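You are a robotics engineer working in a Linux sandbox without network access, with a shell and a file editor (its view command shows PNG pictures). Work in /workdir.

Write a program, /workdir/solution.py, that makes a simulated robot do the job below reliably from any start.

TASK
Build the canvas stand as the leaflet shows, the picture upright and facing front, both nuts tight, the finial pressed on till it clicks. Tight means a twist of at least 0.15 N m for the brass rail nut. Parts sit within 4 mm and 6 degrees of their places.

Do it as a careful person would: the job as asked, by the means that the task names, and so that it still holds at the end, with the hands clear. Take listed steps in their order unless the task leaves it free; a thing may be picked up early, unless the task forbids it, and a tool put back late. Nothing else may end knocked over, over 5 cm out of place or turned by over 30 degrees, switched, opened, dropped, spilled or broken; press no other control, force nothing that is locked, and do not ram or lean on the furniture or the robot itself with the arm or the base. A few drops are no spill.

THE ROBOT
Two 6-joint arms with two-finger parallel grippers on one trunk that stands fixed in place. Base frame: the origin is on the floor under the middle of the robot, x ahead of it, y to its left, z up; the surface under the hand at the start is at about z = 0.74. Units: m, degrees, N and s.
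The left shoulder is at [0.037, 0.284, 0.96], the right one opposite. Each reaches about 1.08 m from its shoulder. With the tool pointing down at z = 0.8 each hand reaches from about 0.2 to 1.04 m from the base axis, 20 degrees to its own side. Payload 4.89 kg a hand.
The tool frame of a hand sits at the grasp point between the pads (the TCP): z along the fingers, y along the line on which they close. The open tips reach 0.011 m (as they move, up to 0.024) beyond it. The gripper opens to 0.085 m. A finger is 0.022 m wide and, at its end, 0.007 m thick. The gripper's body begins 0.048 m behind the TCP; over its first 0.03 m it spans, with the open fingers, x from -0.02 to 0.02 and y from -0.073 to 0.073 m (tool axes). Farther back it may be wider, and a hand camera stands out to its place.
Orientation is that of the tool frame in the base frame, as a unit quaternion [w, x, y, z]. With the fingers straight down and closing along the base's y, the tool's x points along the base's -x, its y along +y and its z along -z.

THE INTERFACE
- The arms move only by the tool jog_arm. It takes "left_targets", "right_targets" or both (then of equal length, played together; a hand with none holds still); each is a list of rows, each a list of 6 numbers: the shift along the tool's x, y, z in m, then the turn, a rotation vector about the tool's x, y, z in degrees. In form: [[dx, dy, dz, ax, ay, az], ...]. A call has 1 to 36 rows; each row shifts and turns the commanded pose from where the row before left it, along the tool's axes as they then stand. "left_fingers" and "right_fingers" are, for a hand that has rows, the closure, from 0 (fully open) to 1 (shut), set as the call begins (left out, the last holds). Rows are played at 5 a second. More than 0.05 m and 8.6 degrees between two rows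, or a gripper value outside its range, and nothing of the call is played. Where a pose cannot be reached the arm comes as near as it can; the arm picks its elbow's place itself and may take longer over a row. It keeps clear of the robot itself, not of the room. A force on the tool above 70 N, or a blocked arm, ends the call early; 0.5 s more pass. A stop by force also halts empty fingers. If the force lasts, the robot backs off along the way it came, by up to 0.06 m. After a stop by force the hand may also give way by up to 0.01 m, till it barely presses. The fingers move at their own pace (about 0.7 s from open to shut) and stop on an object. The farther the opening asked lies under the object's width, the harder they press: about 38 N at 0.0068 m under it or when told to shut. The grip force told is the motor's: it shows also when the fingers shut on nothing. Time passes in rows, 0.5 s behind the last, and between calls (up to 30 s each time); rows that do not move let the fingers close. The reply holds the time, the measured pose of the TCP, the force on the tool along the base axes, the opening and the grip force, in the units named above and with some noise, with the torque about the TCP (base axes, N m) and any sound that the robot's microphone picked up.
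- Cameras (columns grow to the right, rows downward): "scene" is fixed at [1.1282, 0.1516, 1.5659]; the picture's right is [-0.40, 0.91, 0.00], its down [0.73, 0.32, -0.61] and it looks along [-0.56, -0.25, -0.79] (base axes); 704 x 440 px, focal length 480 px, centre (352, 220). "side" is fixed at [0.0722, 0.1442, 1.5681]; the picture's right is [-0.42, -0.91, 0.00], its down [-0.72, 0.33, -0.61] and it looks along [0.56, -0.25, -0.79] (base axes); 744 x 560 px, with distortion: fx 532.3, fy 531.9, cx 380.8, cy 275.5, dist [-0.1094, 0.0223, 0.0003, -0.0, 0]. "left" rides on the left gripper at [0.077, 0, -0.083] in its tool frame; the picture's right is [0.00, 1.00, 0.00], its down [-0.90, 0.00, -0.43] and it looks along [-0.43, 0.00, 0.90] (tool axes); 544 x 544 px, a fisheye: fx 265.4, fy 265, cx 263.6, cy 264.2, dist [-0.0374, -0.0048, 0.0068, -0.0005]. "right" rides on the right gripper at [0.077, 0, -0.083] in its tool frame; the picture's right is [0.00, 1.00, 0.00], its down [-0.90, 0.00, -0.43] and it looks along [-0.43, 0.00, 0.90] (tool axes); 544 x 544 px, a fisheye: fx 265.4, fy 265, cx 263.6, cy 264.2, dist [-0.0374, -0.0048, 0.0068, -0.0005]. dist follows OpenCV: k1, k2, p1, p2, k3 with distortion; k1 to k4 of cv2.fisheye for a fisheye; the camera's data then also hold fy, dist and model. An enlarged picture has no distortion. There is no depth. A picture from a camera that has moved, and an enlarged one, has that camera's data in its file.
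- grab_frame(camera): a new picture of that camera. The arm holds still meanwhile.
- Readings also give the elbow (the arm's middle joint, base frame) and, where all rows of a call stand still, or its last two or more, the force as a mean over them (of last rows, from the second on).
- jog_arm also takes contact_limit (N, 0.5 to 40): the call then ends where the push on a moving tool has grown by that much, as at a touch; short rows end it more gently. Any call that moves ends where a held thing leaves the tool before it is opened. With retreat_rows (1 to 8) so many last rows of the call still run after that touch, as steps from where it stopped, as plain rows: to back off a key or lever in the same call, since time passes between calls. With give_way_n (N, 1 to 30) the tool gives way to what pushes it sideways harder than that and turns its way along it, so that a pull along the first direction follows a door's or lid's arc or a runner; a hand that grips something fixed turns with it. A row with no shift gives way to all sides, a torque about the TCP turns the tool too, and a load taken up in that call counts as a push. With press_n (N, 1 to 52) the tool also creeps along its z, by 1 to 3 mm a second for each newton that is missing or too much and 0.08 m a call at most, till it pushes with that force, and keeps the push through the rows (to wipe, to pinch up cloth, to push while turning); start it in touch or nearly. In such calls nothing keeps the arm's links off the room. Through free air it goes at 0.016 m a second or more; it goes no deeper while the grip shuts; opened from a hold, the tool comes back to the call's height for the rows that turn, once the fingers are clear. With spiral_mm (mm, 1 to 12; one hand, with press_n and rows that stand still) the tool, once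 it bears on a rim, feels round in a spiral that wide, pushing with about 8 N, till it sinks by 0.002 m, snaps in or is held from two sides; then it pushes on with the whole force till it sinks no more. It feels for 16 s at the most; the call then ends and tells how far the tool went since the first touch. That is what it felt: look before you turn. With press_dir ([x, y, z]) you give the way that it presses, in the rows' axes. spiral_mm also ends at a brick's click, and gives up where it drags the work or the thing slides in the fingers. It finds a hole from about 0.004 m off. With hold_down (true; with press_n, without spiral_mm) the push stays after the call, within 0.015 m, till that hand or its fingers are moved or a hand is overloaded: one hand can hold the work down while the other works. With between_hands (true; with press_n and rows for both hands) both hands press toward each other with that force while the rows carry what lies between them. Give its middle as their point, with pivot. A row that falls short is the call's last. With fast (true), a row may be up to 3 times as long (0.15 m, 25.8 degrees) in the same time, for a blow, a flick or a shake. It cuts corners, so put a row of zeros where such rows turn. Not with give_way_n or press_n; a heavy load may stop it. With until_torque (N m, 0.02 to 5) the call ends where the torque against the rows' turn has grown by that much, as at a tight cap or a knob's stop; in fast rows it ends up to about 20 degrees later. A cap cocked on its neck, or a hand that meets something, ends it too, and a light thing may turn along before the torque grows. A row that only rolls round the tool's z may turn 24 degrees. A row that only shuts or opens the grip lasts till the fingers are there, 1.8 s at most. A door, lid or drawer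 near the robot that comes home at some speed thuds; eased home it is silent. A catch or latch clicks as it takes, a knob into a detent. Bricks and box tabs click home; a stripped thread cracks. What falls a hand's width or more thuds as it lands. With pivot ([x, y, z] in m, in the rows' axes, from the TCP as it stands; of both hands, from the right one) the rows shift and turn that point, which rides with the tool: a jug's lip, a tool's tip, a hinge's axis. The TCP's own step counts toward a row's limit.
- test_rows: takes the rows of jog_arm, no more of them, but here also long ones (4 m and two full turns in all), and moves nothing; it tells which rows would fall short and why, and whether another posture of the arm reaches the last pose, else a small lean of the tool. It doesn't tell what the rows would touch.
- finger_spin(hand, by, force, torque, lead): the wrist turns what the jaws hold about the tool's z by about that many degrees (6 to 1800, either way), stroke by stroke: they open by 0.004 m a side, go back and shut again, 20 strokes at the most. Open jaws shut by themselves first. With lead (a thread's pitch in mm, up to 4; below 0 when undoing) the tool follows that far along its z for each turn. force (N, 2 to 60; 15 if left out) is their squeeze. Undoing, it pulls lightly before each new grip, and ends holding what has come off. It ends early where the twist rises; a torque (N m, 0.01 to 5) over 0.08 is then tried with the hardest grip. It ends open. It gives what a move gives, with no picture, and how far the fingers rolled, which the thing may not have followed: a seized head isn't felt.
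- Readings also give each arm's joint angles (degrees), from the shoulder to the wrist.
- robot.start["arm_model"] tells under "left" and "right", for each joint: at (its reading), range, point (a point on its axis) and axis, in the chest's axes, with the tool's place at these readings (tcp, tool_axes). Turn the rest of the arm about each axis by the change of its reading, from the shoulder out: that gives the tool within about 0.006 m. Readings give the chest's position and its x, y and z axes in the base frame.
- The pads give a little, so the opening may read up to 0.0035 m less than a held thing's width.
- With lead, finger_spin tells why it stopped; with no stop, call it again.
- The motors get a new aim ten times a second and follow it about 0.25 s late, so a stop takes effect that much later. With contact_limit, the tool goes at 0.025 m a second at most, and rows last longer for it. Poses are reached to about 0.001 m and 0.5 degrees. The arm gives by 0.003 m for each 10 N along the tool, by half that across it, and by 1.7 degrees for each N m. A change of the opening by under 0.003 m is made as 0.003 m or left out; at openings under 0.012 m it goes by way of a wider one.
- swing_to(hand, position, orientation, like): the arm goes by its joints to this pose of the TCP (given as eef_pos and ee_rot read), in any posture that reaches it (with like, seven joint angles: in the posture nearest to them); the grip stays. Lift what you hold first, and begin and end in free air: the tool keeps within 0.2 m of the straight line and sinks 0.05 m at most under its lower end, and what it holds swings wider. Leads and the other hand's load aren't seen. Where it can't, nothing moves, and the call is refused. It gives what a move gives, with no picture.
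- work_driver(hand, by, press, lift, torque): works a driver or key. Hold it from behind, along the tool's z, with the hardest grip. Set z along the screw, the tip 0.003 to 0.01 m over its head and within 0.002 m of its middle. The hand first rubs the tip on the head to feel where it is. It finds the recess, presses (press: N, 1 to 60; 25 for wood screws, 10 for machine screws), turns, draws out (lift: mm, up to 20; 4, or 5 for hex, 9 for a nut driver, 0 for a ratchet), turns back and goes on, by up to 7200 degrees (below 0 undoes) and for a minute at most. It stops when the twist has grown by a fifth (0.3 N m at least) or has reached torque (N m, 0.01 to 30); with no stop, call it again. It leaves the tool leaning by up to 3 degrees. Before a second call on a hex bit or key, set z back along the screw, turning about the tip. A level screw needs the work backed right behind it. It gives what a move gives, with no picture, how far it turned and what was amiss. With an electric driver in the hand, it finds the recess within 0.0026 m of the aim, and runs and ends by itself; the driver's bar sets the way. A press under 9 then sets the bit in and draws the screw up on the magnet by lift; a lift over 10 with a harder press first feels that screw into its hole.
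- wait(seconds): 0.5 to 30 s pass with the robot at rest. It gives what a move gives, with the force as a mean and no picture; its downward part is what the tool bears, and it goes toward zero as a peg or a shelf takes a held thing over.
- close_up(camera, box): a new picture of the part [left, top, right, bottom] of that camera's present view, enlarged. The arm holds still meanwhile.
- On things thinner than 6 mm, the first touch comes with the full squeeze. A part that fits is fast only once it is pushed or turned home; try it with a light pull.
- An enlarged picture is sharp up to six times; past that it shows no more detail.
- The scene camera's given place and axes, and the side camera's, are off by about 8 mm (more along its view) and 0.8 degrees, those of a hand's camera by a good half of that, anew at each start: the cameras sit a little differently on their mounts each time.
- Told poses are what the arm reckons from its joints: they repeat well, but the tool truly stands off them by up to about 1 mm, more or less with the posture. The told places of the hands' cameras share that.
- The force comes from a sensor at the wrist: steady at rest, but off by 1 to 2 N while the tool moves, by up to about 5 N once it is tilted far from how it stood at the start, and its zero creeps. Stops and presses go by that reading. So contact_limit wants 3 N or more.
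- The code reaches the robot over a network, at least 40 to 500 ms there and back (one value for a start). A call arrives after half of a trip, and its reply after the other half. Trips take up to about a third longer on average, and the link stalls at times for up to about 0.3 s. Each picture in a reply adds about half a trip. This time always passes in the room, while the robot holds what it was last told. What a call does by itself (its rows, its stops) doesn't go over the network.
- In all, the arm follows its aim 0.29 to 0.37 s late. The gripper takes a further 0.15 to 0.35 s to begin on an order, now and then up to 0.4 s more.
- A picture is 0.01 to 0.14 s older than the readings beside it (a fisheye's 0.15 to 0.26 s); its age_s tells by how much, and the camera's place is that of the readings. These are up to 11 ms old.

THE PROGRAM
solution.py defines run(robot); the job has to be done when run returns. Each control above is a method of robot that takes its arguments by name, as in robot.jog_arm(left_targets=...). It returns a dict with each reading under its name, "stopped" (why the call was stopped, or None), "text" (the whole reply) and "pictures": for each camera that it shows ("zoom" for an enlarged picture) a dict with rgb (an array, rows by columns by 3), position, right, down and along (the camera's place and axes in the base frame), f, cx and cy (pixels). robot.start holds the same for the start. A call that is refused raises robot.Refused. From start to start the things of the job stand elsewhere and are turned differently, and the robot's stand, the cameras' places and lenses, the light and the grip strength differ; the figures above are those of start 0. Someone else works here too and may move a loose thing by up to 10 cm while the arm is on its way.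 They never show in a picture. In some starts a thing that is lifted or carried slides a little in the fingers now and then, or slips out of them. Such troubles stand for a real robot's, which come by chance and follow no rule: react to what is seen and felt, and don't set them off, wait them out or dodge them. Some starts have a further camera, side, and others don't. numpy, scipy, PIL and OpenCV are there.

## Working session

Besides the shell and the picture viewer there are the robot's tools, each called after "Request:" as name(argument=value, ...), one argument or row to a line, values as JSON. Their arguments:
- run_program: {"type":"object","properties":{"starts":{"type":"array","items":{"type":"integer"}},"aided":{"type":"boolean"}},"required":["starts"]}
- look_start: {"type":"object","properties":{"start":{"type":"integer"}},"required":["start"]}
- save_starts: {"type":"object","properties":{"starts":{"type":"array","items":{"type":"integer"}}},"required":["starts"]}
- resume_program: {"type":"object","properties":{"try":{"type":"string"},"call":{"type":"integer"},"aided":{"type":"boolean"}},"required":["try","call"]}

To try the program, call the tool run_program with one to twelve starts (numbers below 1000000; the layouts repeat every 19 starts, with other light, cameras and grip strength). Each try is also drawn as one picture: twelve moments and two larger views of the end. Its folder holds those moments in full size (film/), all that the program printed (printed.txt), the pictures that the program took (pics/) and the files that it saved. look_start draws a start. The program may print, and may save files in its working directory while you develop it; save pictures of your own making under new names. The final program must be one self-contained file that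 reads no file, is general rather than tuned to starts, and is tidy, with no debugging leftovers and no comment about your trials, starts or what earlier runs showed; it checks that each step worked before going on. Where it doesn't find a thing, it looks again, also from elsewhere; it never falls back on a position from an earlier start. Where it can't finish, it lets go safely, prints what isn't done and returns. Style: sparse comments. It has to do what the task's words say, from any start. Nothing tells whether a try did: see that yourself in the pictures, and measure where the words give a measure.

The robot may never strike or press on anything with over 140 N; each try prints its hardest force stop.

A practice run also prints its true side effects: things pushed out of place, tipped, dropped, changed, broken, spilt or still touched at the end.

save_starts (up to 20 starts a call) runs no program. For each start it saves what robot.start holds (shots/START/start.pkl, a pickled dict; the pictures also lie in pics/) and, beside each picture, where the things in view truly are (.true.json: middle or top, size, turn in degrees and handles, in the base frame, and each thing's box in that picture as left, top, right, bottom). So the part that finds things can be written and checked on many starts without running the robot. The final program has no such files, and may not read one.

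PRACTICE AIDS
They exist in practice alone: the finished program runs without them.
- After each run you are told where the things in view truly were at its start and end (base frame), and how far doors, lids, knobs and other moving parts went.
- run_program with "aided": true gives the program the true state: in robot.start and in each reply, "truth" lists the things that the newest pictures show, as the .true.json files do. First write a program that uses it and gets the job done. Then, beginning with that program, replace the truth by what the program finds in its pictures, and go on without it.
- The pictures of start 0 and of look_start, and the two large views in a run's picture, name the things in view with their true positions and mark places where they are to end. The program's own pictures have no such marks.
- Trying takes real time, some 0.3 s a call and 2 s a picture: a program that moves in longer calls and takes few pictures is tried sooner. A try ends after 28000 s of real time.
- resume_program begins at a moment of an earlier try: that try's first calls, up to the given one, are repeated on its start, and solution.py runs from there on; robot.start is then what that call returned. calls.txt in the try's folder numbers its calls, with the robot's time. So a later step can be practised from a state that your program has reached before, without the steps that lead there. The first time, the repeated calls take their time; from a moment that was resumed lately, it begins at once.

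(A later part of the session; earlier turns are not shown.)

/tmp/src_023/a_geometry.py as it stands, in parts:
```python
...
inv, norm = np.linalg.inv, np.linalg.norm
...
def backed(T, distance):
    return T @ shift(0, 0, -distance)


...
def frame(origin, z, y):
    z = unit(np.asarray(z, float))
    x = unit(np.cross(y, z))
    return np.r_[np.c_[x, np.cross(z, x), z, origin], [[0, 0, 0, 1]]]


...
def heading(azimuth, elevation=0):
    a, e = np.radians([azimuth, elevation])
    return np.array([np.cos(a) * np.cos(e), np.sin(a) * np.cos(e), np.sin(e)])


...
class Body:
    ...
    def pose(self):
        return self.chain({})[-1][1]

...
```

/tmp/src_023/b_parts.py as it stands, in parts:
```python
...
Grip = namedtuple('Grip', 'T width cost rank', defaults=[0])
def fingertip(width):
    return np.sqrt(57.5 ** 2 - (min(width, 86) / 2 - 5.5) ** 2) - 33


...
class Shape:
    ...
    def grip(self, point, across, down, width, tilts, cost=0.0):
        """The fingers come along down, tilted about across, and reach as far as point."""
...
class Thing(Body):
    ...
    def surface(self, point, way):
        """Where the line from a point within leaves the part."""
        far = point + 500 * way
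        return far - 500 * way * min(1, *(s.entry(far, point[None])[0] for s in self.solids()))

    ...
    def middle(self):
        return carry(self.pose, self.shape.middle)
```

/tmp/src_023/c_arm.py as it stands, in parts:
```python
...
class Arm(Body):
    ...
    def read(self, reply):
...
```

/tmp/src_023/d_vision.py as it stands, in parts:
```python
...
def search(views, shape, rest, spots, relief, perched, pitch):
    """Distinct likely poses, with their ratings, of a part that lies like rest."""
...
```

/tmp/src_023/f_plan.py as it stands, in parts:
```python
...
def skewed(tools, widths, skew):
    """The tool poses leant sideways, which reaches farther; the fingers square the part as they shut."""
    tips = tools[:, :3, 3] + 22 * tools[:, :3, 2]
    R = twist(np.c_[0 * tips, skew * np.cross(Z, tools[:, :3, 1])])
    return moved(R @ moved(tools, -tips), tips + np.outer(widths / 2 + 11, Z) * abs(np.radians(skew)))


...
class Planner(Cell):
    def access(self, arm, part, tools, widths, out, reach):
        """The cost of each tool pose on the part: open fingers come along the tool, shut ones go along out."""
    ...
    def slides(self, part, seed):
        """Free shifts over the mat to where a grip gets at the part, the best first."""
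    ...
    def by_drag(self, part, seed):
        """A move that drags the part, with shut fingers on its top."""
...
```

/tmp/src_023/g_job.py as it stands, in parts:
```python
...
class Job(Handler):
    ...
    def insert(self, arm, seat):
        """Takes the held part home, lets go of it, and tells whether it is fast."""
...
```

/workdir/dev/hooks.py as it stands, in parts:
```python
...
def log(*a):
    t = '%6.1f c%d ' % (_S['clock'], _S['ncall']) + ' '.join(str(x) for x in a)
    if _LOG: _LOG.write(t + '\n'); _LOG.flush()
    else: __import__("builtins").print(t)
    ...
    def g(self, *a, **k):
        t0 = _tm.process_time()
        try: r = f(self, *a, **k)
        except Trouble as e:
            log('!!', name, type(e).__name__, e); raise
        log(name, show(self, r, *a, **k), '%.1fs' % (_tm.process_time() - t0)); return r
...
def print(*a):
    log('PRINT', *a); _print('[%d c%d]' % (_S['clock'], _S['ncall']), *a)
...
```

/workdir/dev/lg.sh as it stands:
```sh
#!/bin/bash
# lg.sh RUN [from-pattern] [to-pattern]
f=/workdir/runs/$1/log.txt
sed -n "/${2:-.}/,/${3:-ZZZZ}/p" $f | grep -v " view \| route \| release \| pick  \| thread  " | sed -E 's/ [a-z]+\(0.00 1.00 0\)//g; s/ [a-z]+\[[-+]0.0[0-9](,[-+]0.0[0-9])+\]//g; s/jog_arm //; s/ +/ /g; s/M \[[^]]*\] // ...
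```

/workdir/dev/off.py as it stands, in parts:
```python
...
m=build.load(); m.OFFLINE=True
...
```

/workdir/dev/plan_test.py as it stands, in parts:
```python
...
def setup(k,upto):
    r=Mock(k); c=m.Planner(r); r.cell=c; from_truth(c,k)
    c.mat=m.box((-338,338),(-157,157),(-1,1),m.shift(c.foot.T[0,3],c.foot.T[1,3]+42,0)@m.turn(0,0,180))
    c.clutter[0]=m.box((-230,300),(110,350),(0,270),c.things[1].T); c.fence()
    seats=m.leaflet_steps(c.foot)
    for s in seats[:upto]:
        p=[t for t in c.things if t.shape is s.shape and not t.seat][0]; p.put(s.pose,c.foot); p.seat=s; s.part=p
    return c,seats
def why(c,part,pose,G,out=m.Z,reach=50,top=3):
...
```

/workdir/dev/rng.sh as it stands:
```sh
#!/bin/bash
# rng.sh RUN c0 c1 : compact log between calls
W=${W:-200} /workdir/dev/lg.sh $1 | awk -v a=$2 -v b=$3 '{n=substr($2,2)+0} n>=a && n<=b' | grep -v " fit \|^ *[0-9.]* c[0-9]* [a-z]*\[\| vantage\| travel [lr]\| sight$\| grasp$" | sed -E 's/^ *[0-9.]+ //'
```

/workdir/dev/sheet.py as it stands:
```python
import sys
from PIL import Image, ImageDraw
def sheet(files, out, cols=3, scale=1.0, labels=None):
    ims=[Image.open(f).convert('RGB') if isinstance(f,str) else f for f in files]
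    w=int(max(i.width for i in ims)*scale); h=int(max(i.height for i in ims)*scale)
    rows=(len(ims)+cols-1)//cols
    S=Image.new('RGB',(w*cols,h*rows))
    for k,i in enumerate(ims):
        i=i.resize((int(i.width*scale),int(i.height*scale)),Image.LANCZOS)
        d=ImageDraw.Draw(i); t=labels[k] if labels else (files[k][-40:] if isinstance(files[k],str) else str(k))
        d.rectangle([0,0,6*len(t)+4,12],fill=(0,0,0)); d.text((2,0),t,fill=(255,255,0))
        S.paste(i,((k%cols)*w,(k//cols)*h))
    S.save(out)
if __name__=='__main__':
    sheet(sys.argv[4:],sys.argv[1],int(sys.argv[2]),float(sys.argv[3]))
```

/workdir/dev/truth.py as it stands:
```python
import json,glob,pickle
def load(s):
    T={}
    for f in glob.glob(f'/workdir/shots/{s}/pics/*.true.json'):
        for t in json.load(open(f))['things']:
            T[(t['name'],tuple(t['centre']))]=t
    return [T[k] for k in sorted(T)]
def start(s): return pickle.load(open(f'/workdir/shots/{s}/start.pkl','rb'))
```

```bash
cd /workdir; W=220 dev/rng.sh 023_start124 263 332
```

```text
c263 refit 134 views [94, 95] ledge(0.93 0.92 327) by [-0.5 -0.6 0.5 3.3 0.2 0.1]
c263 find_on_seat ledge True seat->part [ 0.08 -0.04 -0.42 3.74 0.14 0.34] holds True
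c263 == MARK 5 call 263
c263 plan mast left cost 2.9 w 22 at [ 0. 20.9 45.6] z [ 0. -0.7 -0.7] cam [-0. 0.7 -0.7] skew 0 stop (array([484. , -90.6, 745.7]), array([0., 1., 0.]), (array([-0.9, 0.3, 0. ]), 170))
c264 l 1 d [0 0 0] {'left_fingers': 0.64} -> [ 770.7 -4.6 1046.8] F [-0.3 1.7 2.2] w 29.5/0 
c265 l 29 d [-135.6 103.9 30.6] -> [945. 79.3 814.8] F [-0.3 1. 3.4] w 29.5/0 
c266 refit 136 views [96] mast(0.84 0.78 61) by [-1.3 0.2 0.2 0. -0. 0. ]
c267 l 10 d [-0.7 -1. 41.6] {'lim': 8} -> [943.1 49.3 786.7] F [-0.4 1.1 2.6] w 29.5/0 
c268 refit 137 views [97] mast(0.67 0.01 24) by [ 0.2 -0. -0. 0. 0. -0. ]
c269 l 8 d [ 0.2 0. 28.1] {'lim': 5} -> [943.5 29.3 766.6] F [-0.5 1.5 3.6] w 29.5/0 
c270 l 1 d [0 0 0] {'left_fingers': 0.82} -> [943.4 29.3 766.8] F [-0.5 2.1 3.6] w 22.1/19 
c271 l 5 d [-38.9 0.4 -38.9] -> [943.4 29. 822.5] F [-0.5 0.9 2.2] w 22.1/19 
c272 r 16 d [ 47. -461.5 -358.7] -> [ 529.7 -584.8 1244.6] F [0.6 0.7 0.1] w 14.4/0 
c273 l 15 d [ -97.8 -128.2 -55.2] -> [871.3 -77.4 937.3] F [0.4 0.1 0.9] w 22.1/19 
c274 refit 139 views [98] mast(0.73 0.01 27) by [ 1.6 -0.1 -1.1 0. 1.2 -0.1]
c275 l 12 d [14.4 -0.4 53.2] {'lim': 3.5} -> [872.8 -78.5 882.9] F [-0.2 -0.3 1.2] w 22.1/18 
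c276 l 36 d [166.8 -0.2 -53.9] {'lim': 8} -> [708.5 -19. 883.8] F [ 0. -0.2 0.9] w 22.1/19 
c277 l 2 d [ 9.3 -0. -3. ] {'lim': 8} -> [699.4 -15.3 883.4] F [-0.3 -0.3 1.1] w 22.1/19 
c278 l 5 d [-26.4 0.3 -49.3] -> [709.4 -19.4 938.6] F [-0.5 0.1 1. ] w 22.1/19 
c278 rake
c279 l 20 d [251.5 -76.4 42.8] -> [498.4 10.1 821.6] F [-0.1 1.2 1.7] w 22.1/18 
c280 refit 141 views [99] mast(0.70 0.01 26) by [ 3.8 -0.9 -5.6 -0.2 0.7 -0.3]
c281 l 10 d [29.8 0.9 36.6] {'lim': 5} -> [498.7 2.5 775.3] F [-0.2 1.7 2.2] w 22.1/19 
c282 l 17 d [12.2 -0.4 10.5] {'lim': 3.5} -> [498.2 3.1 766.7] F [-0.3 1.5 3.5] w 22.1/18 row 13 TOUCH
c283 l 1 d [0 0 0] {'left_fingers': 0.64} -> [498.2 3.1 766.7] F [-0.7 1.4 3.2] w 30.0/0 
c284 l 7 d [ 0. 0. -70.] -> [506.9 54.8 813.5] F [-0.3 1.5 2.5] w 30.0/0 
c284 set_down
c284 plan rail left cost 1.1 w 28 at [ 2.4 0. 28.2] z [-0.1 -0.5 -0.9] cam [-0.1 -0.9 0.5] skew 0 stop False
c285 l 1 d [0 0 0] {'left_fingers': 0.57} -> [506.9 54.7 813.5] F [-0.3 1.2 2.7] w 36.0/0 
c286 l 29 d [-218.6 76.4 7.8] -> [875.5 -42.4 827.7] F [0. 0.6 2.3] w 36.0/0 
c287 refit 142 views [100] rail(0.01 -0.00 1) by [0. 0. 0. 0. 0. 0.]
c287 refit 143 views [100] rail(0.01 -0.00 1) by [0. 0. 0. 0. 0. 0.]
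c287 !! sight Missing the rail is not where it was
c287 !! grasp Missing the rail is not where it was
c287 PRINT Setback: the rail is not where it was
c287 unload
c288 l 8 d [ -51.2 21.8 -199.1] -> [861.7 99.8 976.5] F [-0.2 0.5 2.5] w 36.0/0 
c290 l 5 d [57.6 33.2 -1.4] -> [ 851.5 41.7 1009.3] F [-0.1 0.5 1.9] w 36.0/0 
c291 locate rail [101, 102] (0.34 0.17 56) [ 792. -209.4 777.8] [0.89, -0.39, -0.22] [-0.2 0.8 -0.6]
c292 l 5 d [ 35. 17.8 -79.2] -> [ 841.5 28.4 1096.7] F [-0.5 0.4 1.4] w 36.0/0 
c294 l 6 d [ 14.6 112.5 -24.9] -> [ 737.5 -18.8 1115.6] F [ 0.2 -0.2 1.1] w 36.0/0 
c296 l 6 d [-21.2 125.7 -6.4] -> [ 610.2 -25.9 1118.9] F [ 0.5 -0.4 0.9] w 36.0/0 
c298 l 6 d [ 15.9 130.4 5. ] -> [ 478.3 -26.8 1116.9] F [0. 0.6 1.1] w 36.0/0 
c299 locate rail [103, 104, 105, 106] (0.93 0.92 182) [1023.5 -135.3 746.7] [0.17, 0.99, 0.0] [-0. 0. 1.]
c300 r 24 d [-449. 56.8 446.7] -> [ 983.4 -227.8 931.7] F [1.5 0.7 0.5] w 14.4/0 
c301 refit 146 views [103, 104, 107] rail(0.45 0.13 137) by [ 0. 0. 0. 0. -0. -0.]
c301 refit 147 views [103, 104, 107] rail(0.43 0.10 148) by [0. 0. 0. 0. 0. 0.]
c301 locate rail [103, 104, 105, 106, 107] (0.96 0.95 330) [1023.6 -134.9 746.8] [0.17, 0.99, 0.0] [-0. 0. 1.]
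c301 refind
c301 recover
c301 plan mast left cost 2.9 w 22 at [ 0. 20.9 45.6] z [-0.1 -0.7 -0.7] cam [ 0.1 0.7 -0.7] skew 0 stop (array([557.7, -14.4, 745.7]), array([0., 1., 0.]), (array([-0.8, 0.6, 0. ]), 170))
c302 l 1 d [0 0 0] {'left_fingers': 0.64} -> [ 478.6 -26.8 1117.3] F [-0.3 0.6 1.3] w 30.0/0 
c303 l 26 d [ -2.3 70.5 231.6] -> [506.7 61.9 816.1] F [0.3 0.9 2.8] w 30.0/0 
c304 refit 148 views [108] mast(0.79 0.62 56) by [ 0.8 3.3 -0. -0. 0. -0.2]
c305 l 10 d [ 2.3 0.8 40.4] {'lim': 8} -> [502.9 35.6 785.7] F [-0.4 1.4 2.8] w 30.0/0 
c306 refit 149 views [109] mast(0.79 0.01 30) by [ -2. -12.3 0.5 0.1 -0. 0. ]
c307 l 10 d [-10.3 -0.2 36.7] {'lim': 5} -> [498.5 1.9 766.9] F [-0.2 1.6 2.8] w 30.0/0 
c308 l 1 d [0 0 0] {'left_fingers': 0.82} -> [498.5 1.9 766.9] F [-0.5 1.5 3.1] w 22.1/19 
c309 l 5 d [-38.8 -0.5 -39. ] -> [497.8 2.4 822.1] F [-0.2 1.2 1.9] w 22.1/19 
c310 l 24 d [-268.4 287.9 -73.8] -> [896.1 -27.3 938.5] F [-0.5 0.4 0.6] w 22.1/19 
c311 refit 151 views [110] mast(0.70 0.01 26) by [ 1.8 -0.1 -1.8 -0.1 0.9 -0. ]
c312 l 12 d [14. 0.9 55.7] {'lim': 3.5} -> [898.3 -27.4 881.9] F [-0.3 0.2 1.5] w 22.1/19 
c313 l 36 d [171.3 -0.3 -55.4] {'lim': 8} -> [760. 88.8 879.9] F [-0.3 -0.5 1.1] w 22.1/18 
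c314 l 1 d [ 4.8 -0. -1.5] {'lim': 8} -> [755.9 92.5 879.9] F [-0.2 -0.1 1.1] w 22.1/19 
c315 l 5 d [-26.5 0. -49.2] -> [763.7 85.8 935.3] F [-0.4 -0.1 1.1] w 22.1/18 
c315 rake
c316 l 19 d [207.4 -59.7 51.5] -> [646.9 32.5 821.2] F [0.4 1.2 0.6] w 22.1/18 
c317 refit 153 views [111] mast(0.48 0.00 13) by [0. 0. 0. 0. 0. 0.]
c318 l 9 d [33. -1.4 30.3] {'lim': 5} -> [646.5 33.1 775.4] F [0.1 1. 0.6] w 22.1/18 
c319 l 16 d [11.2 0. 10.5] {'lim': 3.5} -> [646.2 33.2 765.7] F [0.1 1.2 2.1] w 22.1/18 row 13 TOUCH
c320 l 1 d [0 0 0] {'left_fingers': 0.64} -> [646.2 33.2 765.7] F [0.1 1.1 1.4] w 30.0/0 
c321 l 7 d [ -0. -0. -70.] -> [691. 57.5 813.4] F [-0.1 0.7 0.3] w 30.0/0 
c321 set_down
c321 plan rail left cost 1.2 w 28 at [ 2.4 0. 28.2] z [-0.1 -0.5 -0.9] cam [ 0.1 0.9 -0.5] skew 0 stop False
c322 l 1 d [0 0 0] {'left_fingers': 0.57} -> [690.9 57.4 813.4] F [0.1 0.8 0.3] w 36.0/0 
c323 l 10 d [ 63.8 179.1 -83.5] -> [899.9 11.8 828.9] F [-0.4 0.8 2. ] w 36.0/0 
c324 refit 154 views [112] rail(0.11 -0.00 14) by [ 0. 0. 0. 0. -0. -0.]
c324 refit 155 views [112] rail(0.11 -0.00 14) by [ 0. 0. 0. 0. -0. -0.]
c324 !! sight Missing the rail is not where it was
c324 !! grasp Missing the rail is not where it was
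c324 PRINT Setback: the rail is not where it was
c324 unload
c325 l 8 d [ -9.2 -22.4 -198.4] -> [ 887.5 116.9 1000. ] F [0.3 0.8 2.1] w 36.0/0 
c327 r 9 d [-244. 11.4 -55.4] -> [ 839.1 -48.4 1035.7] F [ 0.5 0.4 -0.2] w 14.4/0 
c328 refit 158 views [113, 114] rail(0.49 0.11 173) by [ 0. 0. 0. 0. 0. -0.]
c328 refit 159 views [113, 114] rail(0.50 0.09 166) by [0. 0. 0. 0. 0. 0.]
c328 refit 160 views [113, 114] rail(0.42 0.11 150) by [ 0. 0. 0. 0. 0. -0.]
c328 locate rail [113, 114] (0.93 0.83 320) [1019.6 -131.9 746.8] [0.17, 0.98, -0.0] [-0. 0. 1.]
c329 r 9 d [235. 9.9 68.3] -> [ 980. -221.8 931.9] F [1.2 1. 0.2] w 14.4/0 
c330 refit 161 views [113, 114, 115] rail(0.44 0.17 189) by [0. 0. 0. 0. 0. 0.]
c330 refit 162 views [113, 114, 115] rail(0.43 0.12 214) by [ 0. 0. 0. -0. 0. 0.]
c330 locate rail [113, 114, 115] (0.95 0.89 471) [1019.5 -131.7 746.9] [-0.17, -0.98, -0.0] [ 0. -0. 1.]
c330 refind
c330 recover
c330 !! plan Trouble no grip gets the rail to its place
c330 PRINT Setback: no grip gets the rail to its place
c330 unload
c331 r 12 d [-288.9 194.9 -173.7] -> [ 675.9 -76.5 1134.5] F [-0.2 1.2 -0.3] w 14.4/0 
c332 refit 163 views [116] foot(0.79 0.77 163) by [ 0.3 -0.3 -0.3 0. 0.1 0.1]
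c332 find_stand
c332 recover
c332 plan mast left cost 3.0 w 22 at [ 0. 20.9 45.6] z [-0.6 -0.3 -0.7] cam [ 0.6 0.3 -0.7] skew 0 stop (array([572.7, -14.1, 745.7]), array([0., 1., 0.]), (array([-0.8, 0.6, 0. ]), 170))
```

```bash
cd /workdir; ls runs/023_start124/film; cat dev/plan_test.py | head -60
```

```text
00_0s.png
01_39s.png
02_85s.png
03_145s.png
04_183s.png
05_229s.png
06_319s.png
07_396s.png
08_496s.png
09_612s.png
10_862s.png
11_986s.png
import sys; sys.path.insert(0,'/workdir/dev')
from off import *
m.log=lambda *a:None
def describe(mv):
    g=mv.grip; P=mv.part.pose@mv.spin@g.T
    return '%s%.1f%s'%(mv.arm.name[0].upper(),mv.cost,'s%d'%mv.skew if mv.skew else '')
def one(k,verbose=False):
    r=Mock(k); c=m.Planner(r); r.cell=c; from_truth(c,k)
    if not any(t.shape.name=='block' for t in c.things):
        cv=[t for t in c.things if t.shape.name=='canvas'][0]; c.things.append(m.Thing(m.SHAPES['block'],cv.T@m.shift(0,0,-8),c.table))
    c.mat=m.box((-338,338),(-157,157),(-1,1),m.shift(c.foot.T[0,3],c.foot.T[1,3]+42,0)@m.turn(0,0,180))
    c.clutter[0]=m.box((-230,300),(110,350),(0,270),c.things[1].T); c.fence()
    seats=m.leaflet_steps(c.foot); out=[]; t0=time.time()
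    for s in seats:
        parts=[t for t in c.things if t.shape is s.shape and not t.seat]; txt=s.shape.name[:3]+':'
        for _ in range(6):
            try: mv=c.plan(s,parts,[],_)
            except m.Trouble as e: txt+='FAIL'; mv=None; break
            txt+=describe(mv)+('[%s]'%mv.part.shape.name)*(mv.part.shape is not s.shape)+'[drag]'*(mv.grip.width==0)
            if verbose:
                P=mv.part.pose@mv.spin@mv.grip.T; E=(s.pose if mv.stop is None else mv.stop)@mv.grip.T
                print(s.shape.name,describe(mv),'w',mv.grip.width,'at',mv.grip.T[:3,3],'pick z',P[:3,2].round(2).tolist(),'cam',P[:3,0].round(1).tolist(),'| end z',E[:3,2].round(2).tolist(),'cam',E[:3,0].round(1).tolist(),E[:3,3],mv.arm.solve(E)[0].round())
            if mv.stop is None: break
            txt+='>'; mv.part.put(mv.stop,c.table); mv.part.settle()
        p=mv.part if mv else parts[0]; p.put(s.pose,c.foot); p.seat=s; s.part=p; out.append(txt)
    print(k,' '.join(out),'%.0fs'%(time.time()-t0),flush=True)
if __name__=='__main__':
    ks=[int(a) for a in sys.argv[1:] if a!='v']
    for k in ks: one(k,'v' in sys.argv)
def setup(k,upto):
    r=Mock(k); c=m.Planner(r); r.cell=c; from_truth(c,k)
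    c.mat=m.box((-338,338),(-157,157),(-1,1),m.shift(c.foot.T[0,3],c.foot.T[1,3]+42,0)@m.turn(0,0,180))
    c.clutter[0]=m.box((-230,300),(110,350),(0,270),c.things[1].T); c.fence()
    seats=m.leaflet_steps(c.foot)
    for s in seats[:upto]:
        p=[t for t in c.things if t.shape is s.shape and not t.seat][0]; p.put(s.pose,c.foot); p.seat=s; s.part=p
    return c,seats
def why(c,part,pose,G,out=m.Z,reach=50,top=3):
    tools=pose@np.array([g.T for g in G]); res=[]
    named=[(n,[s]) for n,s in zip(('robot','neck','wall'),m.ROBOT)]+[('clutter%d'%i,[s.at(c.table.T)]) for i,s in enumerate(c.clutter)]+[(t.shape.name,t.solids()) for t in c.things if t is not part]+[('table',[c.top(12)])]
    for a in c.arms:
        o=c.other(a); nm=named+[('other',o.bulk(o.rest)[:7])]; allS=[s for _,ss in nm for s in ss]; rows=[]
        for g,T in zip(G,tools):
            stops=[(m.moved(T,d*out),0) for d in np.linspace(0,reach,3)]+[(T@m.shift(0,0,-d),m.OPENING) for d in (0,20,45,70)]
            q=a.solve(np.array([s for s,_ in stops]))
            b=m.gripper_balls(g.width)
            if not np.isfinite(q).all() or (m.carry(T,b[:,:3])[:,2]-b[:,3]).min()<740: continue
            gp=[a.room(qq,m.gripper_balls(g.width+e),allS)[0] for qq,(_,e) in zip(q,stops)]; k=int(np.argmin(gp))
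            rows.append((gp[k],k,g,q[k],stops[k][1],T))
        rows.sort(key=lambda r:-r[0]); print('  ',a.name,len(rows),'in reach')
        for gp,k,g,q,e,T in rows[:top]:
            bl=min((a.room(q,m.gripper_balls(g.width+e),ss)[0],n) for n,ss in [('self',[])]+nm)
            print('      %.1f stop %d'%(gp,k),bl[1],'w',g.width,g.T[:3,3].round(),'z',T[:3,2].round(1).tolist())
```

View /workdir/runs/023_start124/film.png

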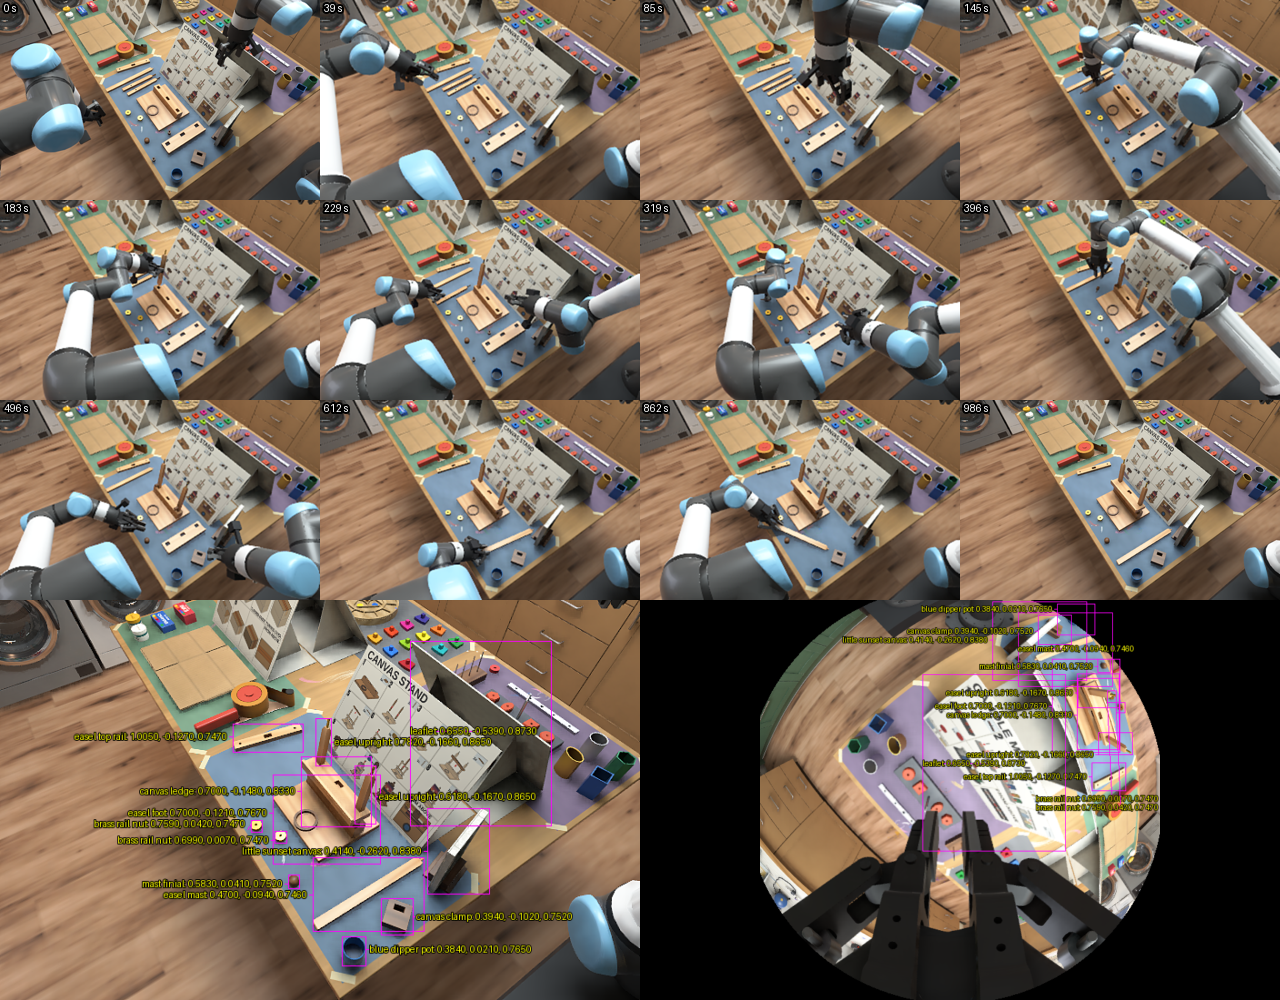

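```bash
cd /workdir; cat > /tmp/t20.py <<'E'
import sys; sys.path.insert(0,'/workdir/dev')
from plan_test import *
c,seats=setup(10,5)
rail=[t for t in c.things if t.shape.name=='rail'][0]
print(rail.middle, rail.pose[:3,0], c.things[1].pose[:3,3], c.things[1].pose[:3,0])
G0=rail.shape.grips
for sk in (0,13,-13,18,-18,25,-25,32,-32):
    W=np.array([g.width for g in G0])
    tools=m.skewed(rail.pose@np.array([g.T for g in G0]),W,sk)
    G=[m.Grip(m.inv(rail.pose)@T,28,0) for T in tools]
    print('skew',sk); why(c,rail,rail.pose,G,top=2)
E
python3 /tmp/t20.py | tail -60; ls runs/023_start124/ | grep '_09[6-9]\|_100' 
```

```text
[1029. -136.  747.] [-0.2 -1.   0. ] [ 699. -337.  740.] [-1. -0.  0.]
skew 0
   left 0 in reach
   right 0 in reach
skew 13
   left 0 in reach
   right 13 in reach
      -65.1 stop 0 leaflet w 28 [51. -5. 33.] z [0.3, 0.2, -0.9]
      -73.7 stop 0 leaflet w 28 [76. -5. 33.] z [0.3, 0.2, -0.9]
skew -13
   left 0 in reach
   right 14 in reach
      -65.1 stop 0 leaflet w 28 [51. -5. 33.] z [0.3, 0.2, -0.9]
      -73.7 stop 0 leaflet w 28 [76. -5. 33.] z [0.3, 0.2, -0.9]
skew 18
   left 0 in reach
   right 19 in reach
      -48.2 stop 0 leaflet w 28 [75. -7. 33.] z [0.3, -0.0, -1.0]
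      -48.7 stop 0 leaflet w 28 [50. -7. 33.] z [0.3, -0.0, -1.0]
skew -18
   left 0 in reach
   right 20 in reach
      -48.2 stop 0 leaflet w 28 [75. -7. 33.] z [0.3, -0.0, -1.0]
      -48.7 stop 0 leaflet w 28 [50. -7. 33.] z [0.3, -0.0, -1.0]
skew 25
   left 0 in reach
   right 27 in reach
      -27.5 stop 0 leaflet w 28 [74. -9. 37.] z [0.4, -0.3, -0.9]
      -31.1 stop 0 leaflet w 28 [ 0. -9. 35.] z [0.4, -0.1, -0.9]
skew -25
   left 0 in reach
   right 28 in reach
      -27.5 stop 0 leaflet w 28 [74. -9. 37.] z [0.4, -0.3, -0.9]
      -31.1 stop 0 leaflet w 28 [ 0. -9. 35.] z [0.4, -0.1, -0.9]
skew 32
   left 0 in reach
   right 31 in reach
      -19.2 stop 5 upright w 28 [ 24. -11.  39.] z [0.5, -0.3, -0.8]
      -29.5 stop 5 upright w 28 [ 49. -11.  39.] z [0.5, -0.3, -0.8]
skew -32
   left 0 in reach
   right 32 in reach
      -19.2 stop 5 upright w 28 [ 24. -11.  39.] z [0.5, -0.3, -0.8]
      -29.5 stop 5 upright w 28 [ 49. -11.  39.] z [0.5, -0.3, -0.8]
f136_096.jpg
f137_097.jpg
f138_098.jpg
f139_098.jpg
f140_099.jpg
f141_099.jpg
f142_100.jpg
f143_100.jpg
```

```bash
cd /workdir; python3 - <<'E' | tail
import sys; sys.path.insert(0,'dev')
from sheet import sheet; from PIL import Image
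R='runs/023_start124/'
sheet([Image.open(R+f) for f in ('f139_098.jpg','f141_099.jpg')],'/tmp/o.png',2,0.8,None)
E
grep -n "c27[3-9] \|c280 " runs/023_start124/log.txt | cut -c1-260
```

```text
727: 584.3 c273    jog_arm l 15 d [ -97.8 -128.2  -55.2]  -> [871.3 -77.4 937.3] F [0.4 0.1 0.9] M [0.0, 0.17, -0.01] w 22.1/19 
728: 584.3 c273 travel left 0.1s
729: 584.3 c274 view 98 left f 1509.1 eye [774.6 -47.2 992.7] faint 1.6 cam-tcp [ 0.8 -0.4 -0. ]
730: 584.3 c274 fit 138 views [98] mast(0.38 1.00 14) 0.0s
731: 584.3 c274        mast[+0.65,+0.11,-0.27,+0.03,-0.10,-0.01]
732: 584.3 c274 refit 139 views [98] mast(0.73 0.01 27) by [ 1.6 -0.1 -1.1  0.   1.2 -0.1] 0.1s
733: 587.6 c275    jog_arm l 12 d [14.4 -0.4 53.2] {'contact_limit': 3.5} -> [872.8 -78.5 882.9] F [-0.2 -0.3  1.2] M [0.05, 0.11, 0.01] w 22.1/18 
734: 595.5 c276    jog_arm l 36 d [166.8  -0.2 -53.9] {'contact_limit': 8} -> [708.5 -19.  883.8] F [ 0.  -0.2  0.9] M [0.06, 0.1, 0.0] w 22.1/19 
735: 596.6 c277    jog_arm l 2 d [ 9.3 -0.  -3. ] {'contact_limit': 8} -> [699.4 -15.3 883.4] F [-0.3 -0.3  1.1] M [0.07, 0.07, 0.0] w 22.1/19 
736: 598.3 c278    jog_arm l 5 d [-26.4   0.3 -49.3]  -> [709.4 -19.4 938.6] F [-0.5  0.1  1. ] M [0.0, 0.06, -0.02] w 22.1/19 
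737: 598.3 c278 rake  0.3s
738: 598.3 c278 route left 3 legs 2.6s
739: 605.5 c279    jog_arm l 20 d [251.5 -76.4  42.8]  -> [498.4  10.1 821.6] F [-0.1  1.2  1.7] M [0.11, -0.04, 0.03] w 22.1/18 
740: 605.5 c279 travel left 2.6s
741: 605.5 c280 view 99 left f 1513.4 eye [509.2 123.7 821.9] faint 1.6 cam-tcp [-0.8  0.   0.3]
742: 605.5 c280 fit 140 views [99] mast(0.57 1.00 21) 0.0s
743: 605.5 c280        mast[-0.63,+0.22,-0.36,+0.06,+1.22,+0.04]
744: 605.5 c280 refit 141 views [99] mast(0.70 0.01 26) by [ 3.8 -0.9 -5.6 -0.2  0.7 -0.3] 0.1s
```

View /tmp/o.png

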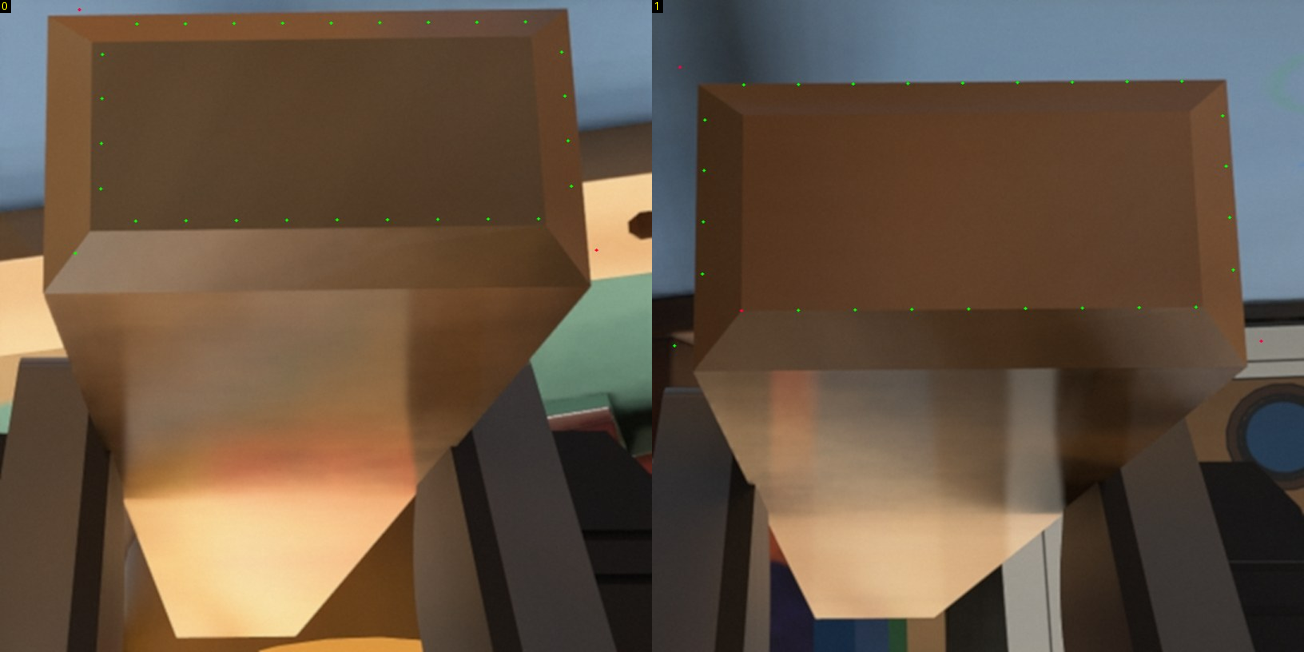

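```bash
cd /workdir; cat > /tmp/t21.py <<'E'
import sys; sys.path.insert(0,'/workdir/dev')
from plan_test import *
for upto in (0,5):
    c,seats=setup(10,upto)
    rail=[t for t in c.things if t.shape.name=='rail'][0]
    if upto==0: print([(t.shape.name,t.middle.round(),t.pose[:2,2].round(2)) for t in c.things if t.shape.name in('mast','upright')])
    print('slides',c.slides(rail,0)[:10])
    mv=c.by_drag(rail,0); print(upto, mv.arm and (mv.arm.name, (rail.pose@mv.grip.T)[:3,2:].T, (mv.stop-rail.pose)[:3,3]))
    part=rail
    length = part.pose[:3, np.argmax(np.ptp(part.shape.corners, axis=0))]
    for s in (0,.4,-.4,.85,-.85):
      spot=part.middle+s*100*length
      for tilt in (30,50,60,68):
        tools = np.array([m.frame(part.surface(spot, m.Z) + 11 * bool(tilt) * m.heading(a, tilt), m.heading(a, tilt - 90), side * m.heading(a + 90)) for a in range(0, 360, 15) for side in (1, -1)])
        tools = m.backed(tools, m.fingertip(0))
        for arm in c.arms:
            costs=c.access(arm,part,tools,np.zeros(len(tools)),m.Z,10)
            if np.isfinite(costs).any():
                far=[d for d in (25,50,85,130) for az in (160,180) if np.isfinite(c.access(arm,part,tools,np.zeros(len(tools)),m.heading(az),d)).any()]
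                print('   ',s,tilt,arm.name,np.isfinite(costs).sum(),costs.min().round(1),far)
E
python3 /tmp/t21.py | tail -60; python3 - <<'E' | tail -20
import sys; sys.path.insert(0,'/workdir/dev')
import truth
for k in range(19):
    try: L=truth.load(k if k!=15 else 34)
    except Exception as e: print(k,e); continue
    f=[t for t in L if t['name']=='easel foot'][0]
    far=max((t for t in L if t['name']!='leaflet'),key=lambda t:t['centre'][0]); near=min((t for t in L if t['name']!='leaflet'),key=lambda t:t['centre'][0])
    print(k,f['centre'][:2],far['name'],far['centre'][:2],round(far['yaw']),'|',near['name'],near['centre'][:2])
E
```

```text
[('upright', array([ 862., -113.,  747.]), array([ 0., -1.])), ('upright', array([ 900., -105.,  747.]), array([ 0., -1.])), ('mast', array([946., -75., 746.]), array([ 0., -1.]))]
slides []
0 None
slides []
5 None
0 [0.594, -0.184] easel top rail [0.915, -0.095] 84 | canvas clamp [0.299, -0.039]
1 [0.653, -0.158] easel top rail [0.983, -0.246] 81 | blue dipper pot [0.325, 0.008]
2 [0.542, -0.127] easel top rail [0.876, -0.051] 91 | blue dipper pot [0.246, 0.033]
3 [0.589, 0.021] easel top rail [0.933, 0.116] -88 | blue dipper pot [0.29, 0.186]
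4 [0.532, -0.162] easel top rail [0.88, -0.105] 93 | canvas clamp [0.22, -0.119]
5 [0.556, -0.176] easel top rail [0.863, -0.146] 87 | canvas clamp [0.237, -0.17]
6 [0.65, -0.02] easel top rail [0.964, 0.017] -96 | blue dipper pot [0.351, 0.112]
7 [0.644, -0.017] easel top rail [0.977, -0.071] -80 | blue dipper pot [0.332, 0.138]
8 [0.579, -0.074] easel top rail [0.927, -0.008] -80 | canvas clamp [0.279, -0.012]
9 [0.612, -0.128] easel top rail [0.921, -0.066] -86 | little sunset canvas [0.293, -0.168]
10 [0.7, -0.12] easel top rail [1.029, -0.136] -99 | blue dipper pot [0.384, 0.021]
11 [0.664, -0.11] easel top rail [0.986, -0.018] 91 | little sunset canvas [0.36, -0.174]
12 [0.556, -0.085] easel top rail [0.868, -0.215] 90 | canvas clamp [0.255, 0.002]
13 [0.653, 0.001] easel top rail [0.962, 0.003] -102 | little sunset canvas [0.356, -0.083]
14 [0.629, -0.012] easel top rail [0.979, 0.042] -82 | blue dipper pot [0.344, 0.147]
15 [0.56, -0.132] easel top rail [0.886, -0.062] -95 | blue dipper pot [0.244, 0.047]
16 [0.626, -0.125] easel top rail [0.976, -0.118] -80 | canvas clamp [0.35, -0.13]
17 [0.609, -0.083] easel top rail [0.9, -0.019] 95 | canvas clamp [0.283, 0.072]
18 [0.663, -0.015] easel top rail [0.978, 0.041] -97 | blue dipper pot [0.341, 0.131]
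```

```bash
cd /workdir; cat > /tmp/t21.py <<'E'
import sys; sys.path.insert(0,'/workdir/dev')
from plan_test import *
for upto in (0,5):
    c,seats=setup(10,upto)
    rail=[t for t in c.things if t.shape.name=='rail'][0]
    part=rail
    length = part.pose[:3, np.argmax(np.ptp(part.shape.corners, axis=0))]
    for s in (0,.85,-.85):
      spot=part.middle+s*100*length
      for tilt in (30,50,60,68):
        tools = np.array([m.frame(part.surface(spot, m.Z) + 11 * bool(tilt) * m.heading(a, tilt), m.heading(a, tilt - 90), side * m.heading(a + 90)) for a in range(0, 360, 15) for side in (1, -1)])
        tools = m.backed(tools, m.fingertip(0))
        print(upto,spot.round(),tilt); why(c,rail,rail.pose,[m.Grip(m.inv(rail.pose)@T,0,0) for T in tools],reach=10,top=1)
E
python3 /tmp/t21.py | grep -v " 0 in reach" | tail -80
```

```text
0 [1029. -136.  747.] 30
   right 8 in reach
      -19.9 stop 0 leaflet w 0 [ 0. -3. 40.] z [0.5, -0.0, -0.9]
0 [1029. -136.  747.] 50
   right 12 in reach
      -5.0 stop 0 leaflet w 0 [ -4. -11.  38.] z [0.7, -0.4, -0.6]
0 [1029. -136.  747.] 60
   right 6 in reach
      -30.3 stop 0 foot w 0 [ -2. -15.  36.] z [0.8, -0.2, -0.5]
0 [1029. -136.  747.] 68
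   right 4 in reach
      -65.9 stop 0 foot w 0 [ -2. -18.  33.] z [0.9, -0.2, -0.4]
0 [1016. -220.  747.] 30
   right 15 in reach
      -28.2 stop 0 leaflet w 0 [84. -2. 40.] z [0.4, -0.3, -0.9]
0 [1016. -220.  747.] 50
   right 16 in reach
      -11.1 stop 0 leaflet w 0 [78. -9. 38.] z [0.5, -0.5, -0.6]
0 [1016. -220.  747.] 60
   right 7 in reach
      -18.5 stop 0 leaflet w 0 [ 76. -13.  36.] z [0.6, -0.6, -0.5]
0 [1016. -220.  747.] 68
   right 6 in reach
      -48.6 stop 4 foot w 0 [ 74. -15.  33.] z [0.7, -0.7, -0.4]
0 [1042.  -52.  747.] 30
0 [1042.  -52.  747.] 50
   right 7 in reach
      -7.2 stop 0 leaflet w 0 [-83. -11.  38.] z [0.8, -0.0, -0.6]
0 [1042.  -52.  747.] 60
   right 2 in reach
      -77.8 stop 1 leaflet w 0 [-75. -12.  36.] z [0.8, 0.4, -0.5]
0 [1042.  -52.  747.] 68
   right 1 in reach
      -105.1 stop 5 clutter3 w 0 [-70. -11.  33.] z [0.7, 0.7, -0.4]
5 [1029. -136.  747.] 30
   right 8 in reach
      -25.5 stop 0 leaflet w 0 [-0. -3. 40.] z [0.5, -0.1, -0.9]
5 [1029. -136.  747.] 50
   right 12 in reach
      -52.0 stop 0 ledge w 0 [  2. -11.  38.] z [0.8, -0.0, -0.6]
5 [1029. -136.  747.] 60
   right 6 in reach
      -55.3 stop 5 ledge w 0 [ -2. -15.  36.] z [0.8, -0.2, -0.5]
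5 [1029. -136.  747.] 68
   right 4 in reach
      -65.9 stop 0 foot w 0 [ -2. -18.  33.] z [0.9, -0.2, -0.4]
5 [1016. -220.  747.] 30
   right 15 in reach
      -38.2 stop 0 leaflet w 0 [83. -2. 40.] z [0.4, -0.4, -0.9]
5 [1016. -220.  747.] 50
   right 16 in reach
      -48.1 stop 5 upright w 0 [78. -9. 38.] z [0.5, -0.5, -0.6]
5 [1016. -220.  747.] 60
   right 7 in reach
      -57.9 stop 2 ledge w 0 [ 79. -14.  36.] z [0.7, -0.4, -0.5]
5 [1016. -220.  747.] 68
   right 6 in reach
      -60.6 stop 6 upright w 0 [ 74. -15.  33.] z [0.7, -0.7, -0.4]
5 [1042.  -52.  747.] 30
5 [1042.  -52.  747.] 50
   right 7 in reach
      -52.6 stop 5 upright w 0 [-83. -11.  38.] z [0.8, -0.0, -0.6]
5 [1042.  -52.  747.] 60
   right 2 in reach
      -77.8 stop 1 leaflet w 0 [-75. -12.  36.] z [0.8, 0.4, -0.5]
5 [1042.  -52.  747.] 68
   right 1 in reach
      -105.1 stop 5 clutter3 w 0 [-70. -11.  33.] z [0.7, 0.7, -0.4]
```

```bash
cd /workdir; cat > /tmp/slips.py <<'E'
import re,glob,sys
for f in sorted(glob.glob('/workdir/runs/02[1-9]_*/log.txt')+glob.glob('/workdir/runs/03*/log.txt')):
    L=open(f).read().split('\n'); plan=None; forced=False
    for i,l in enumerate(L):
        if re.search(r' c\d+ (plan|regrip) ',l) and '!!' not in l: plan=l.split()[3]; forced=False
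        if 'FORCED' in l: forced=True
        if 'PRINT Setback: the part left' in l:
            j=max(k for k in range(i) if 'jog_arm' in L[k]); pos=re.search(r'-> (\[[^]]*\])',L[j]).group(1)
            end=next((k for k in range(i,len(L)) if re.search(r' (refind|recover) ',L[k])),len(L))
            loc=[x for x in L[i:end] if ' locate '+plan in x]
            r=re.search(r'\(.*',loc[-1]).group(0) if loc else ''
            print(f.split('/')[3],'F' if forced else 'real',plan,re.sub(' +',' ',pos),'->',re.sub(' +',' ',r)[:110],len(loc))
E
python3 /tmp/slips.py | sort -k2,2 -s | tail -70
```

```text
023_start105 F peg [568.5 -49.5 821.7] -> (0.77 0.67 119) [547.6 -46.4 747.3] [-0.32, -0.19, 0.93] [0.9 0.4 0. ] 2.1s 2
023_start114 F ledge [ 761. -123. 1031.5] -> (0.94 0.88 748) [ 787.1 -119.9 765.3] [1.0, -0.07, -0.03] [-0. 0. 1.] 4.2s 2
023_start114 F rail [ 666.2 -276.3 1035.9] -> (0.91 0.86 389) [ 791.8 -254.2 761.7] [-0.96, -0.29, 0.02] [ 0. -0. 1.] 3.4s 2
023_start114 F nut [625.3 -17.5 822.9] -> (0.90 0.90 139) [625.1 -17.7 747.8] [1.0, -0.0, 0.0] [-0. -0. 1.] 1.3s 2
023_start114 F nut [ 517.7 -260.9 1063.2] -> (0.93 0.88 148) [ 537.4 -222. 846. ] [1.0, -0.02, -0.01] [-0. 0.1 1. ] 3.4s 2
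023_start116 F peg [635.9 63.3 857.4] -> (0.77 0.69 111) [661.8 25.5 747.5] [-0.0, 0.0, 1.0] [1. 0. 0.] 1.0s 2
023_start116 F ledge [ 430.8 -82.2 1007.8] -> (0.42 0.36 276) [295. -2.7 751.8] [0.42, 0.91, 0.0] [-0. -0. 1.] 118.6s 7
023_start117 F ledge [ 611.6 -20.5 1037.5] ->  0
023_start118 F peg [645.9 -6.7 813.7] -> (0.86 0.87 138) [639.7 5.3 758.5] [1.0, 0.0, -0.0] [-0. -0. 1.] 0.9s 2
023_start118 F ledge [ 320.3 -144.7 1025.4] -> (0.96 0.95 748) [ 332. -139.3 751.5] [0.33, -0.94, -0.0] [ 0. -0. 1.] 4.9s 2
023_start119 F ledge [ 556.1 -215.6 1035.4] ->  0
023_start121 F peg [483.3 138.6 822.1] -> (0.82 0.78 120) [459.3 128.6 747.1] [0.0, -0.0, 1.0] [ 1. -0. -0.] 1.0s 2
023_start122 F upright [ 657.2 -43. 1002.1] -> (0.69 0.46 284) [742.1 -97.2 752.4] [-0.68, -0.48, -0.56] [-0.6 0.8 0. ] 3.7s 2
023_start122 F peg [755.4 15.5 821.4] -> (0.83 0.76 123) [751.8 2.1 747.4] [-0.0, 0.0, 1.0] [ 1. 0. -0.] 1.0s 2
023_start122 F ledge [ 530.3 -77.9 1055. ] -> (0.94 0.91 709) [ 614.2 -133.7 794.5] [-0.86, 0.43, 0.25] [ 0.3 -0.3 0.9] 8.8s 2
023_start123 F rail [ 922.5 249.2 1017.2] -> (0.36 0.11 121) [441.7 68.6 786.1] [-0.96, -0.06, 0.26] [0.3 0.9 0.2] 58.7s 6
023_start124 F ledge [ 480.1 -109.6 835.2] -> (0.97 0.96 839) [ 505. -109.8 751.4] [0.0, -1.0, 0.0] [ 0. -0. 1.] 5.6s 2
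023_start125 F nut [ 702.1 -159.5 1026.6] -> (0.84 0.77 138) [ 662.4 -135.6 849.8] [-0.23, 0.15, 0.96] [1. 0.3 0.1] 3.2s 2
021_start100 real peg [720.5 -98. 865.6] -> (0.70 0.62 80) [ 698.9 -201.1 746.7] [-0.0, -0.0, 1.0] [ 1. 0. -0.] 0.7s 1
021_start100 real peg [741.8 -69.2 789.4] -> (0.69 0.56 72) [739.5 -77.4 746.8] [-0.0, -0.0, 1.0] [ 1. 0. -0.] 0.7s 1
021_start100 real mast [512.8 -8.4 824.3] -> (0.63 0.53 132) [429. -45.8 746.1] [-0.39, 0.92, -0.0] [-0. 1. 0.] 4.0s 1
021_start96 real nut [598.6 -20.3 822.4] -> (0.87 0.92 86) [599.1 -20.6 747.7] [1.0, 0.0, 0.0] [-0. -0. 1.] 0.9s 1
021_start99 real ledge [ 349.9 -146.4 1029.4] -> (0.94 0.87 517) [ 384.2 -132.7 751.7] [0.03, -1.0, 0.0] [-0. -0. 1.] 1.5s 1
022_start104 real peg [772.1 20.8 777.1] -> (0.79 0.76 81) [779.4 7.4 746.8] [-0.0, -0.0, 1.0] [ 1. -0. -0.] 1.1s 1
022_start107 real nut [526.5 35.4 873. ] -> (0.80 0.86 90) [503.1 52.6 746.9] [-1.0, -0.0, -0.0] [ 0. -0. -1.] 1.3s 1
022_start108 real nut [714.7 5.3 995.1] -> (0.00 0.00 0) None None None 0.0s 9
022_start108 real nut [543.5 -14. 972.8] -> (0.00 0.00 0) None None None 0.0s 10
022_start115 real upright [ 847.4 -145.4 824.6] -> (0.90 0.93 156) [ 827.4 -145.7 748.8] [0.0, 0.0, 1.0] [1. 0. 0.] 1.9s 1
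022_start120 real peg [767.6 123.3 813.4] -> (0.70 0.65 80) [750.5 121.9 746.7] [-0.0, -0.0, 1.0] [ 1. 0. -0.] 1.0s 1
022_start120 real rail [969.6 91.5 825.2] -> (0.97 0.99 252) [968.7 24.7 747.2] [0.09, 1.0, -0.0] [-0. -0. 1.] 2.0s 1
022_start129 real peg [707.4 -53.3 839.9] -> (0.70 0.53 74) [ 746.9 -119.8 746.3] [0.0, -0.0, 1.0] [1. 0. 0.] 0.9s 1
022_start129 real mast [ 801.6 -169.6 823.2] -> (0.84 0.71 160) [ 803.8 -102.2 745.4] [1.0, -0.08, -0.0] [0. 1. 0.] 3.3s 1
023_start116 real upright [ 751.1 -109.3 813.9] -> (0.90 0.72 326) [ 750.4 -106.1 746.4] [1.0, -0.02, 0.0] [0. 1. 0.] 2.5s 2
023_start117 real upright [794.9 57.4 823.2] -> (0.93 0.86 291) [791.9 62.7 746.6] [1.0, -0.04, 0.0] [-0. 1. -0.] 2.4s 2
023_start118 real peg [706.6 -43.6 820.5] -> (0.79 0.74 121) [735.7 -91.4 746.9] [-0.0, 0.0, 1.0] [1. 0. 0.] 0.8s 2
023_start118 real nut [ 360.1 -121.7 822.2] -> (0.91 0.94 137) [ 360.9 -122.4 747.1] [1.0, 0.0, -0.0] [-0. -0. 1.] 1.1s 2
023_start121 real peg [804.3 62.9 778. ] -> (0.81 0.74 123) [804. 73. 747.] [-0.0, -0.0, 1.0] [ 1. 0. -0.] 1.0s 2
023_start121 real ledge [429.9 -9.9 836. ] -> (0.98 0.97 705) [433.7 -11.5 751.5] [0.06, -1.0, -0.0] [0. 0. 1.] 5.6s 2
023_start122 real ledge [ 588.2 -141.6 1055.7] -> (0.89 0.79 670) [ 631.2 -189.6 771.9] [-1.0, -0.04, 0.04] [0. 0.6 0.8] 9.3s 2
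023_start125 real peg [831.8 -56.6 780.6] -> (0.79 0.76 122) [832.5 -55.4 746.5] [0.0, -0.0, 1.0] [ 1. -0. 0.] 0.8s 2
```

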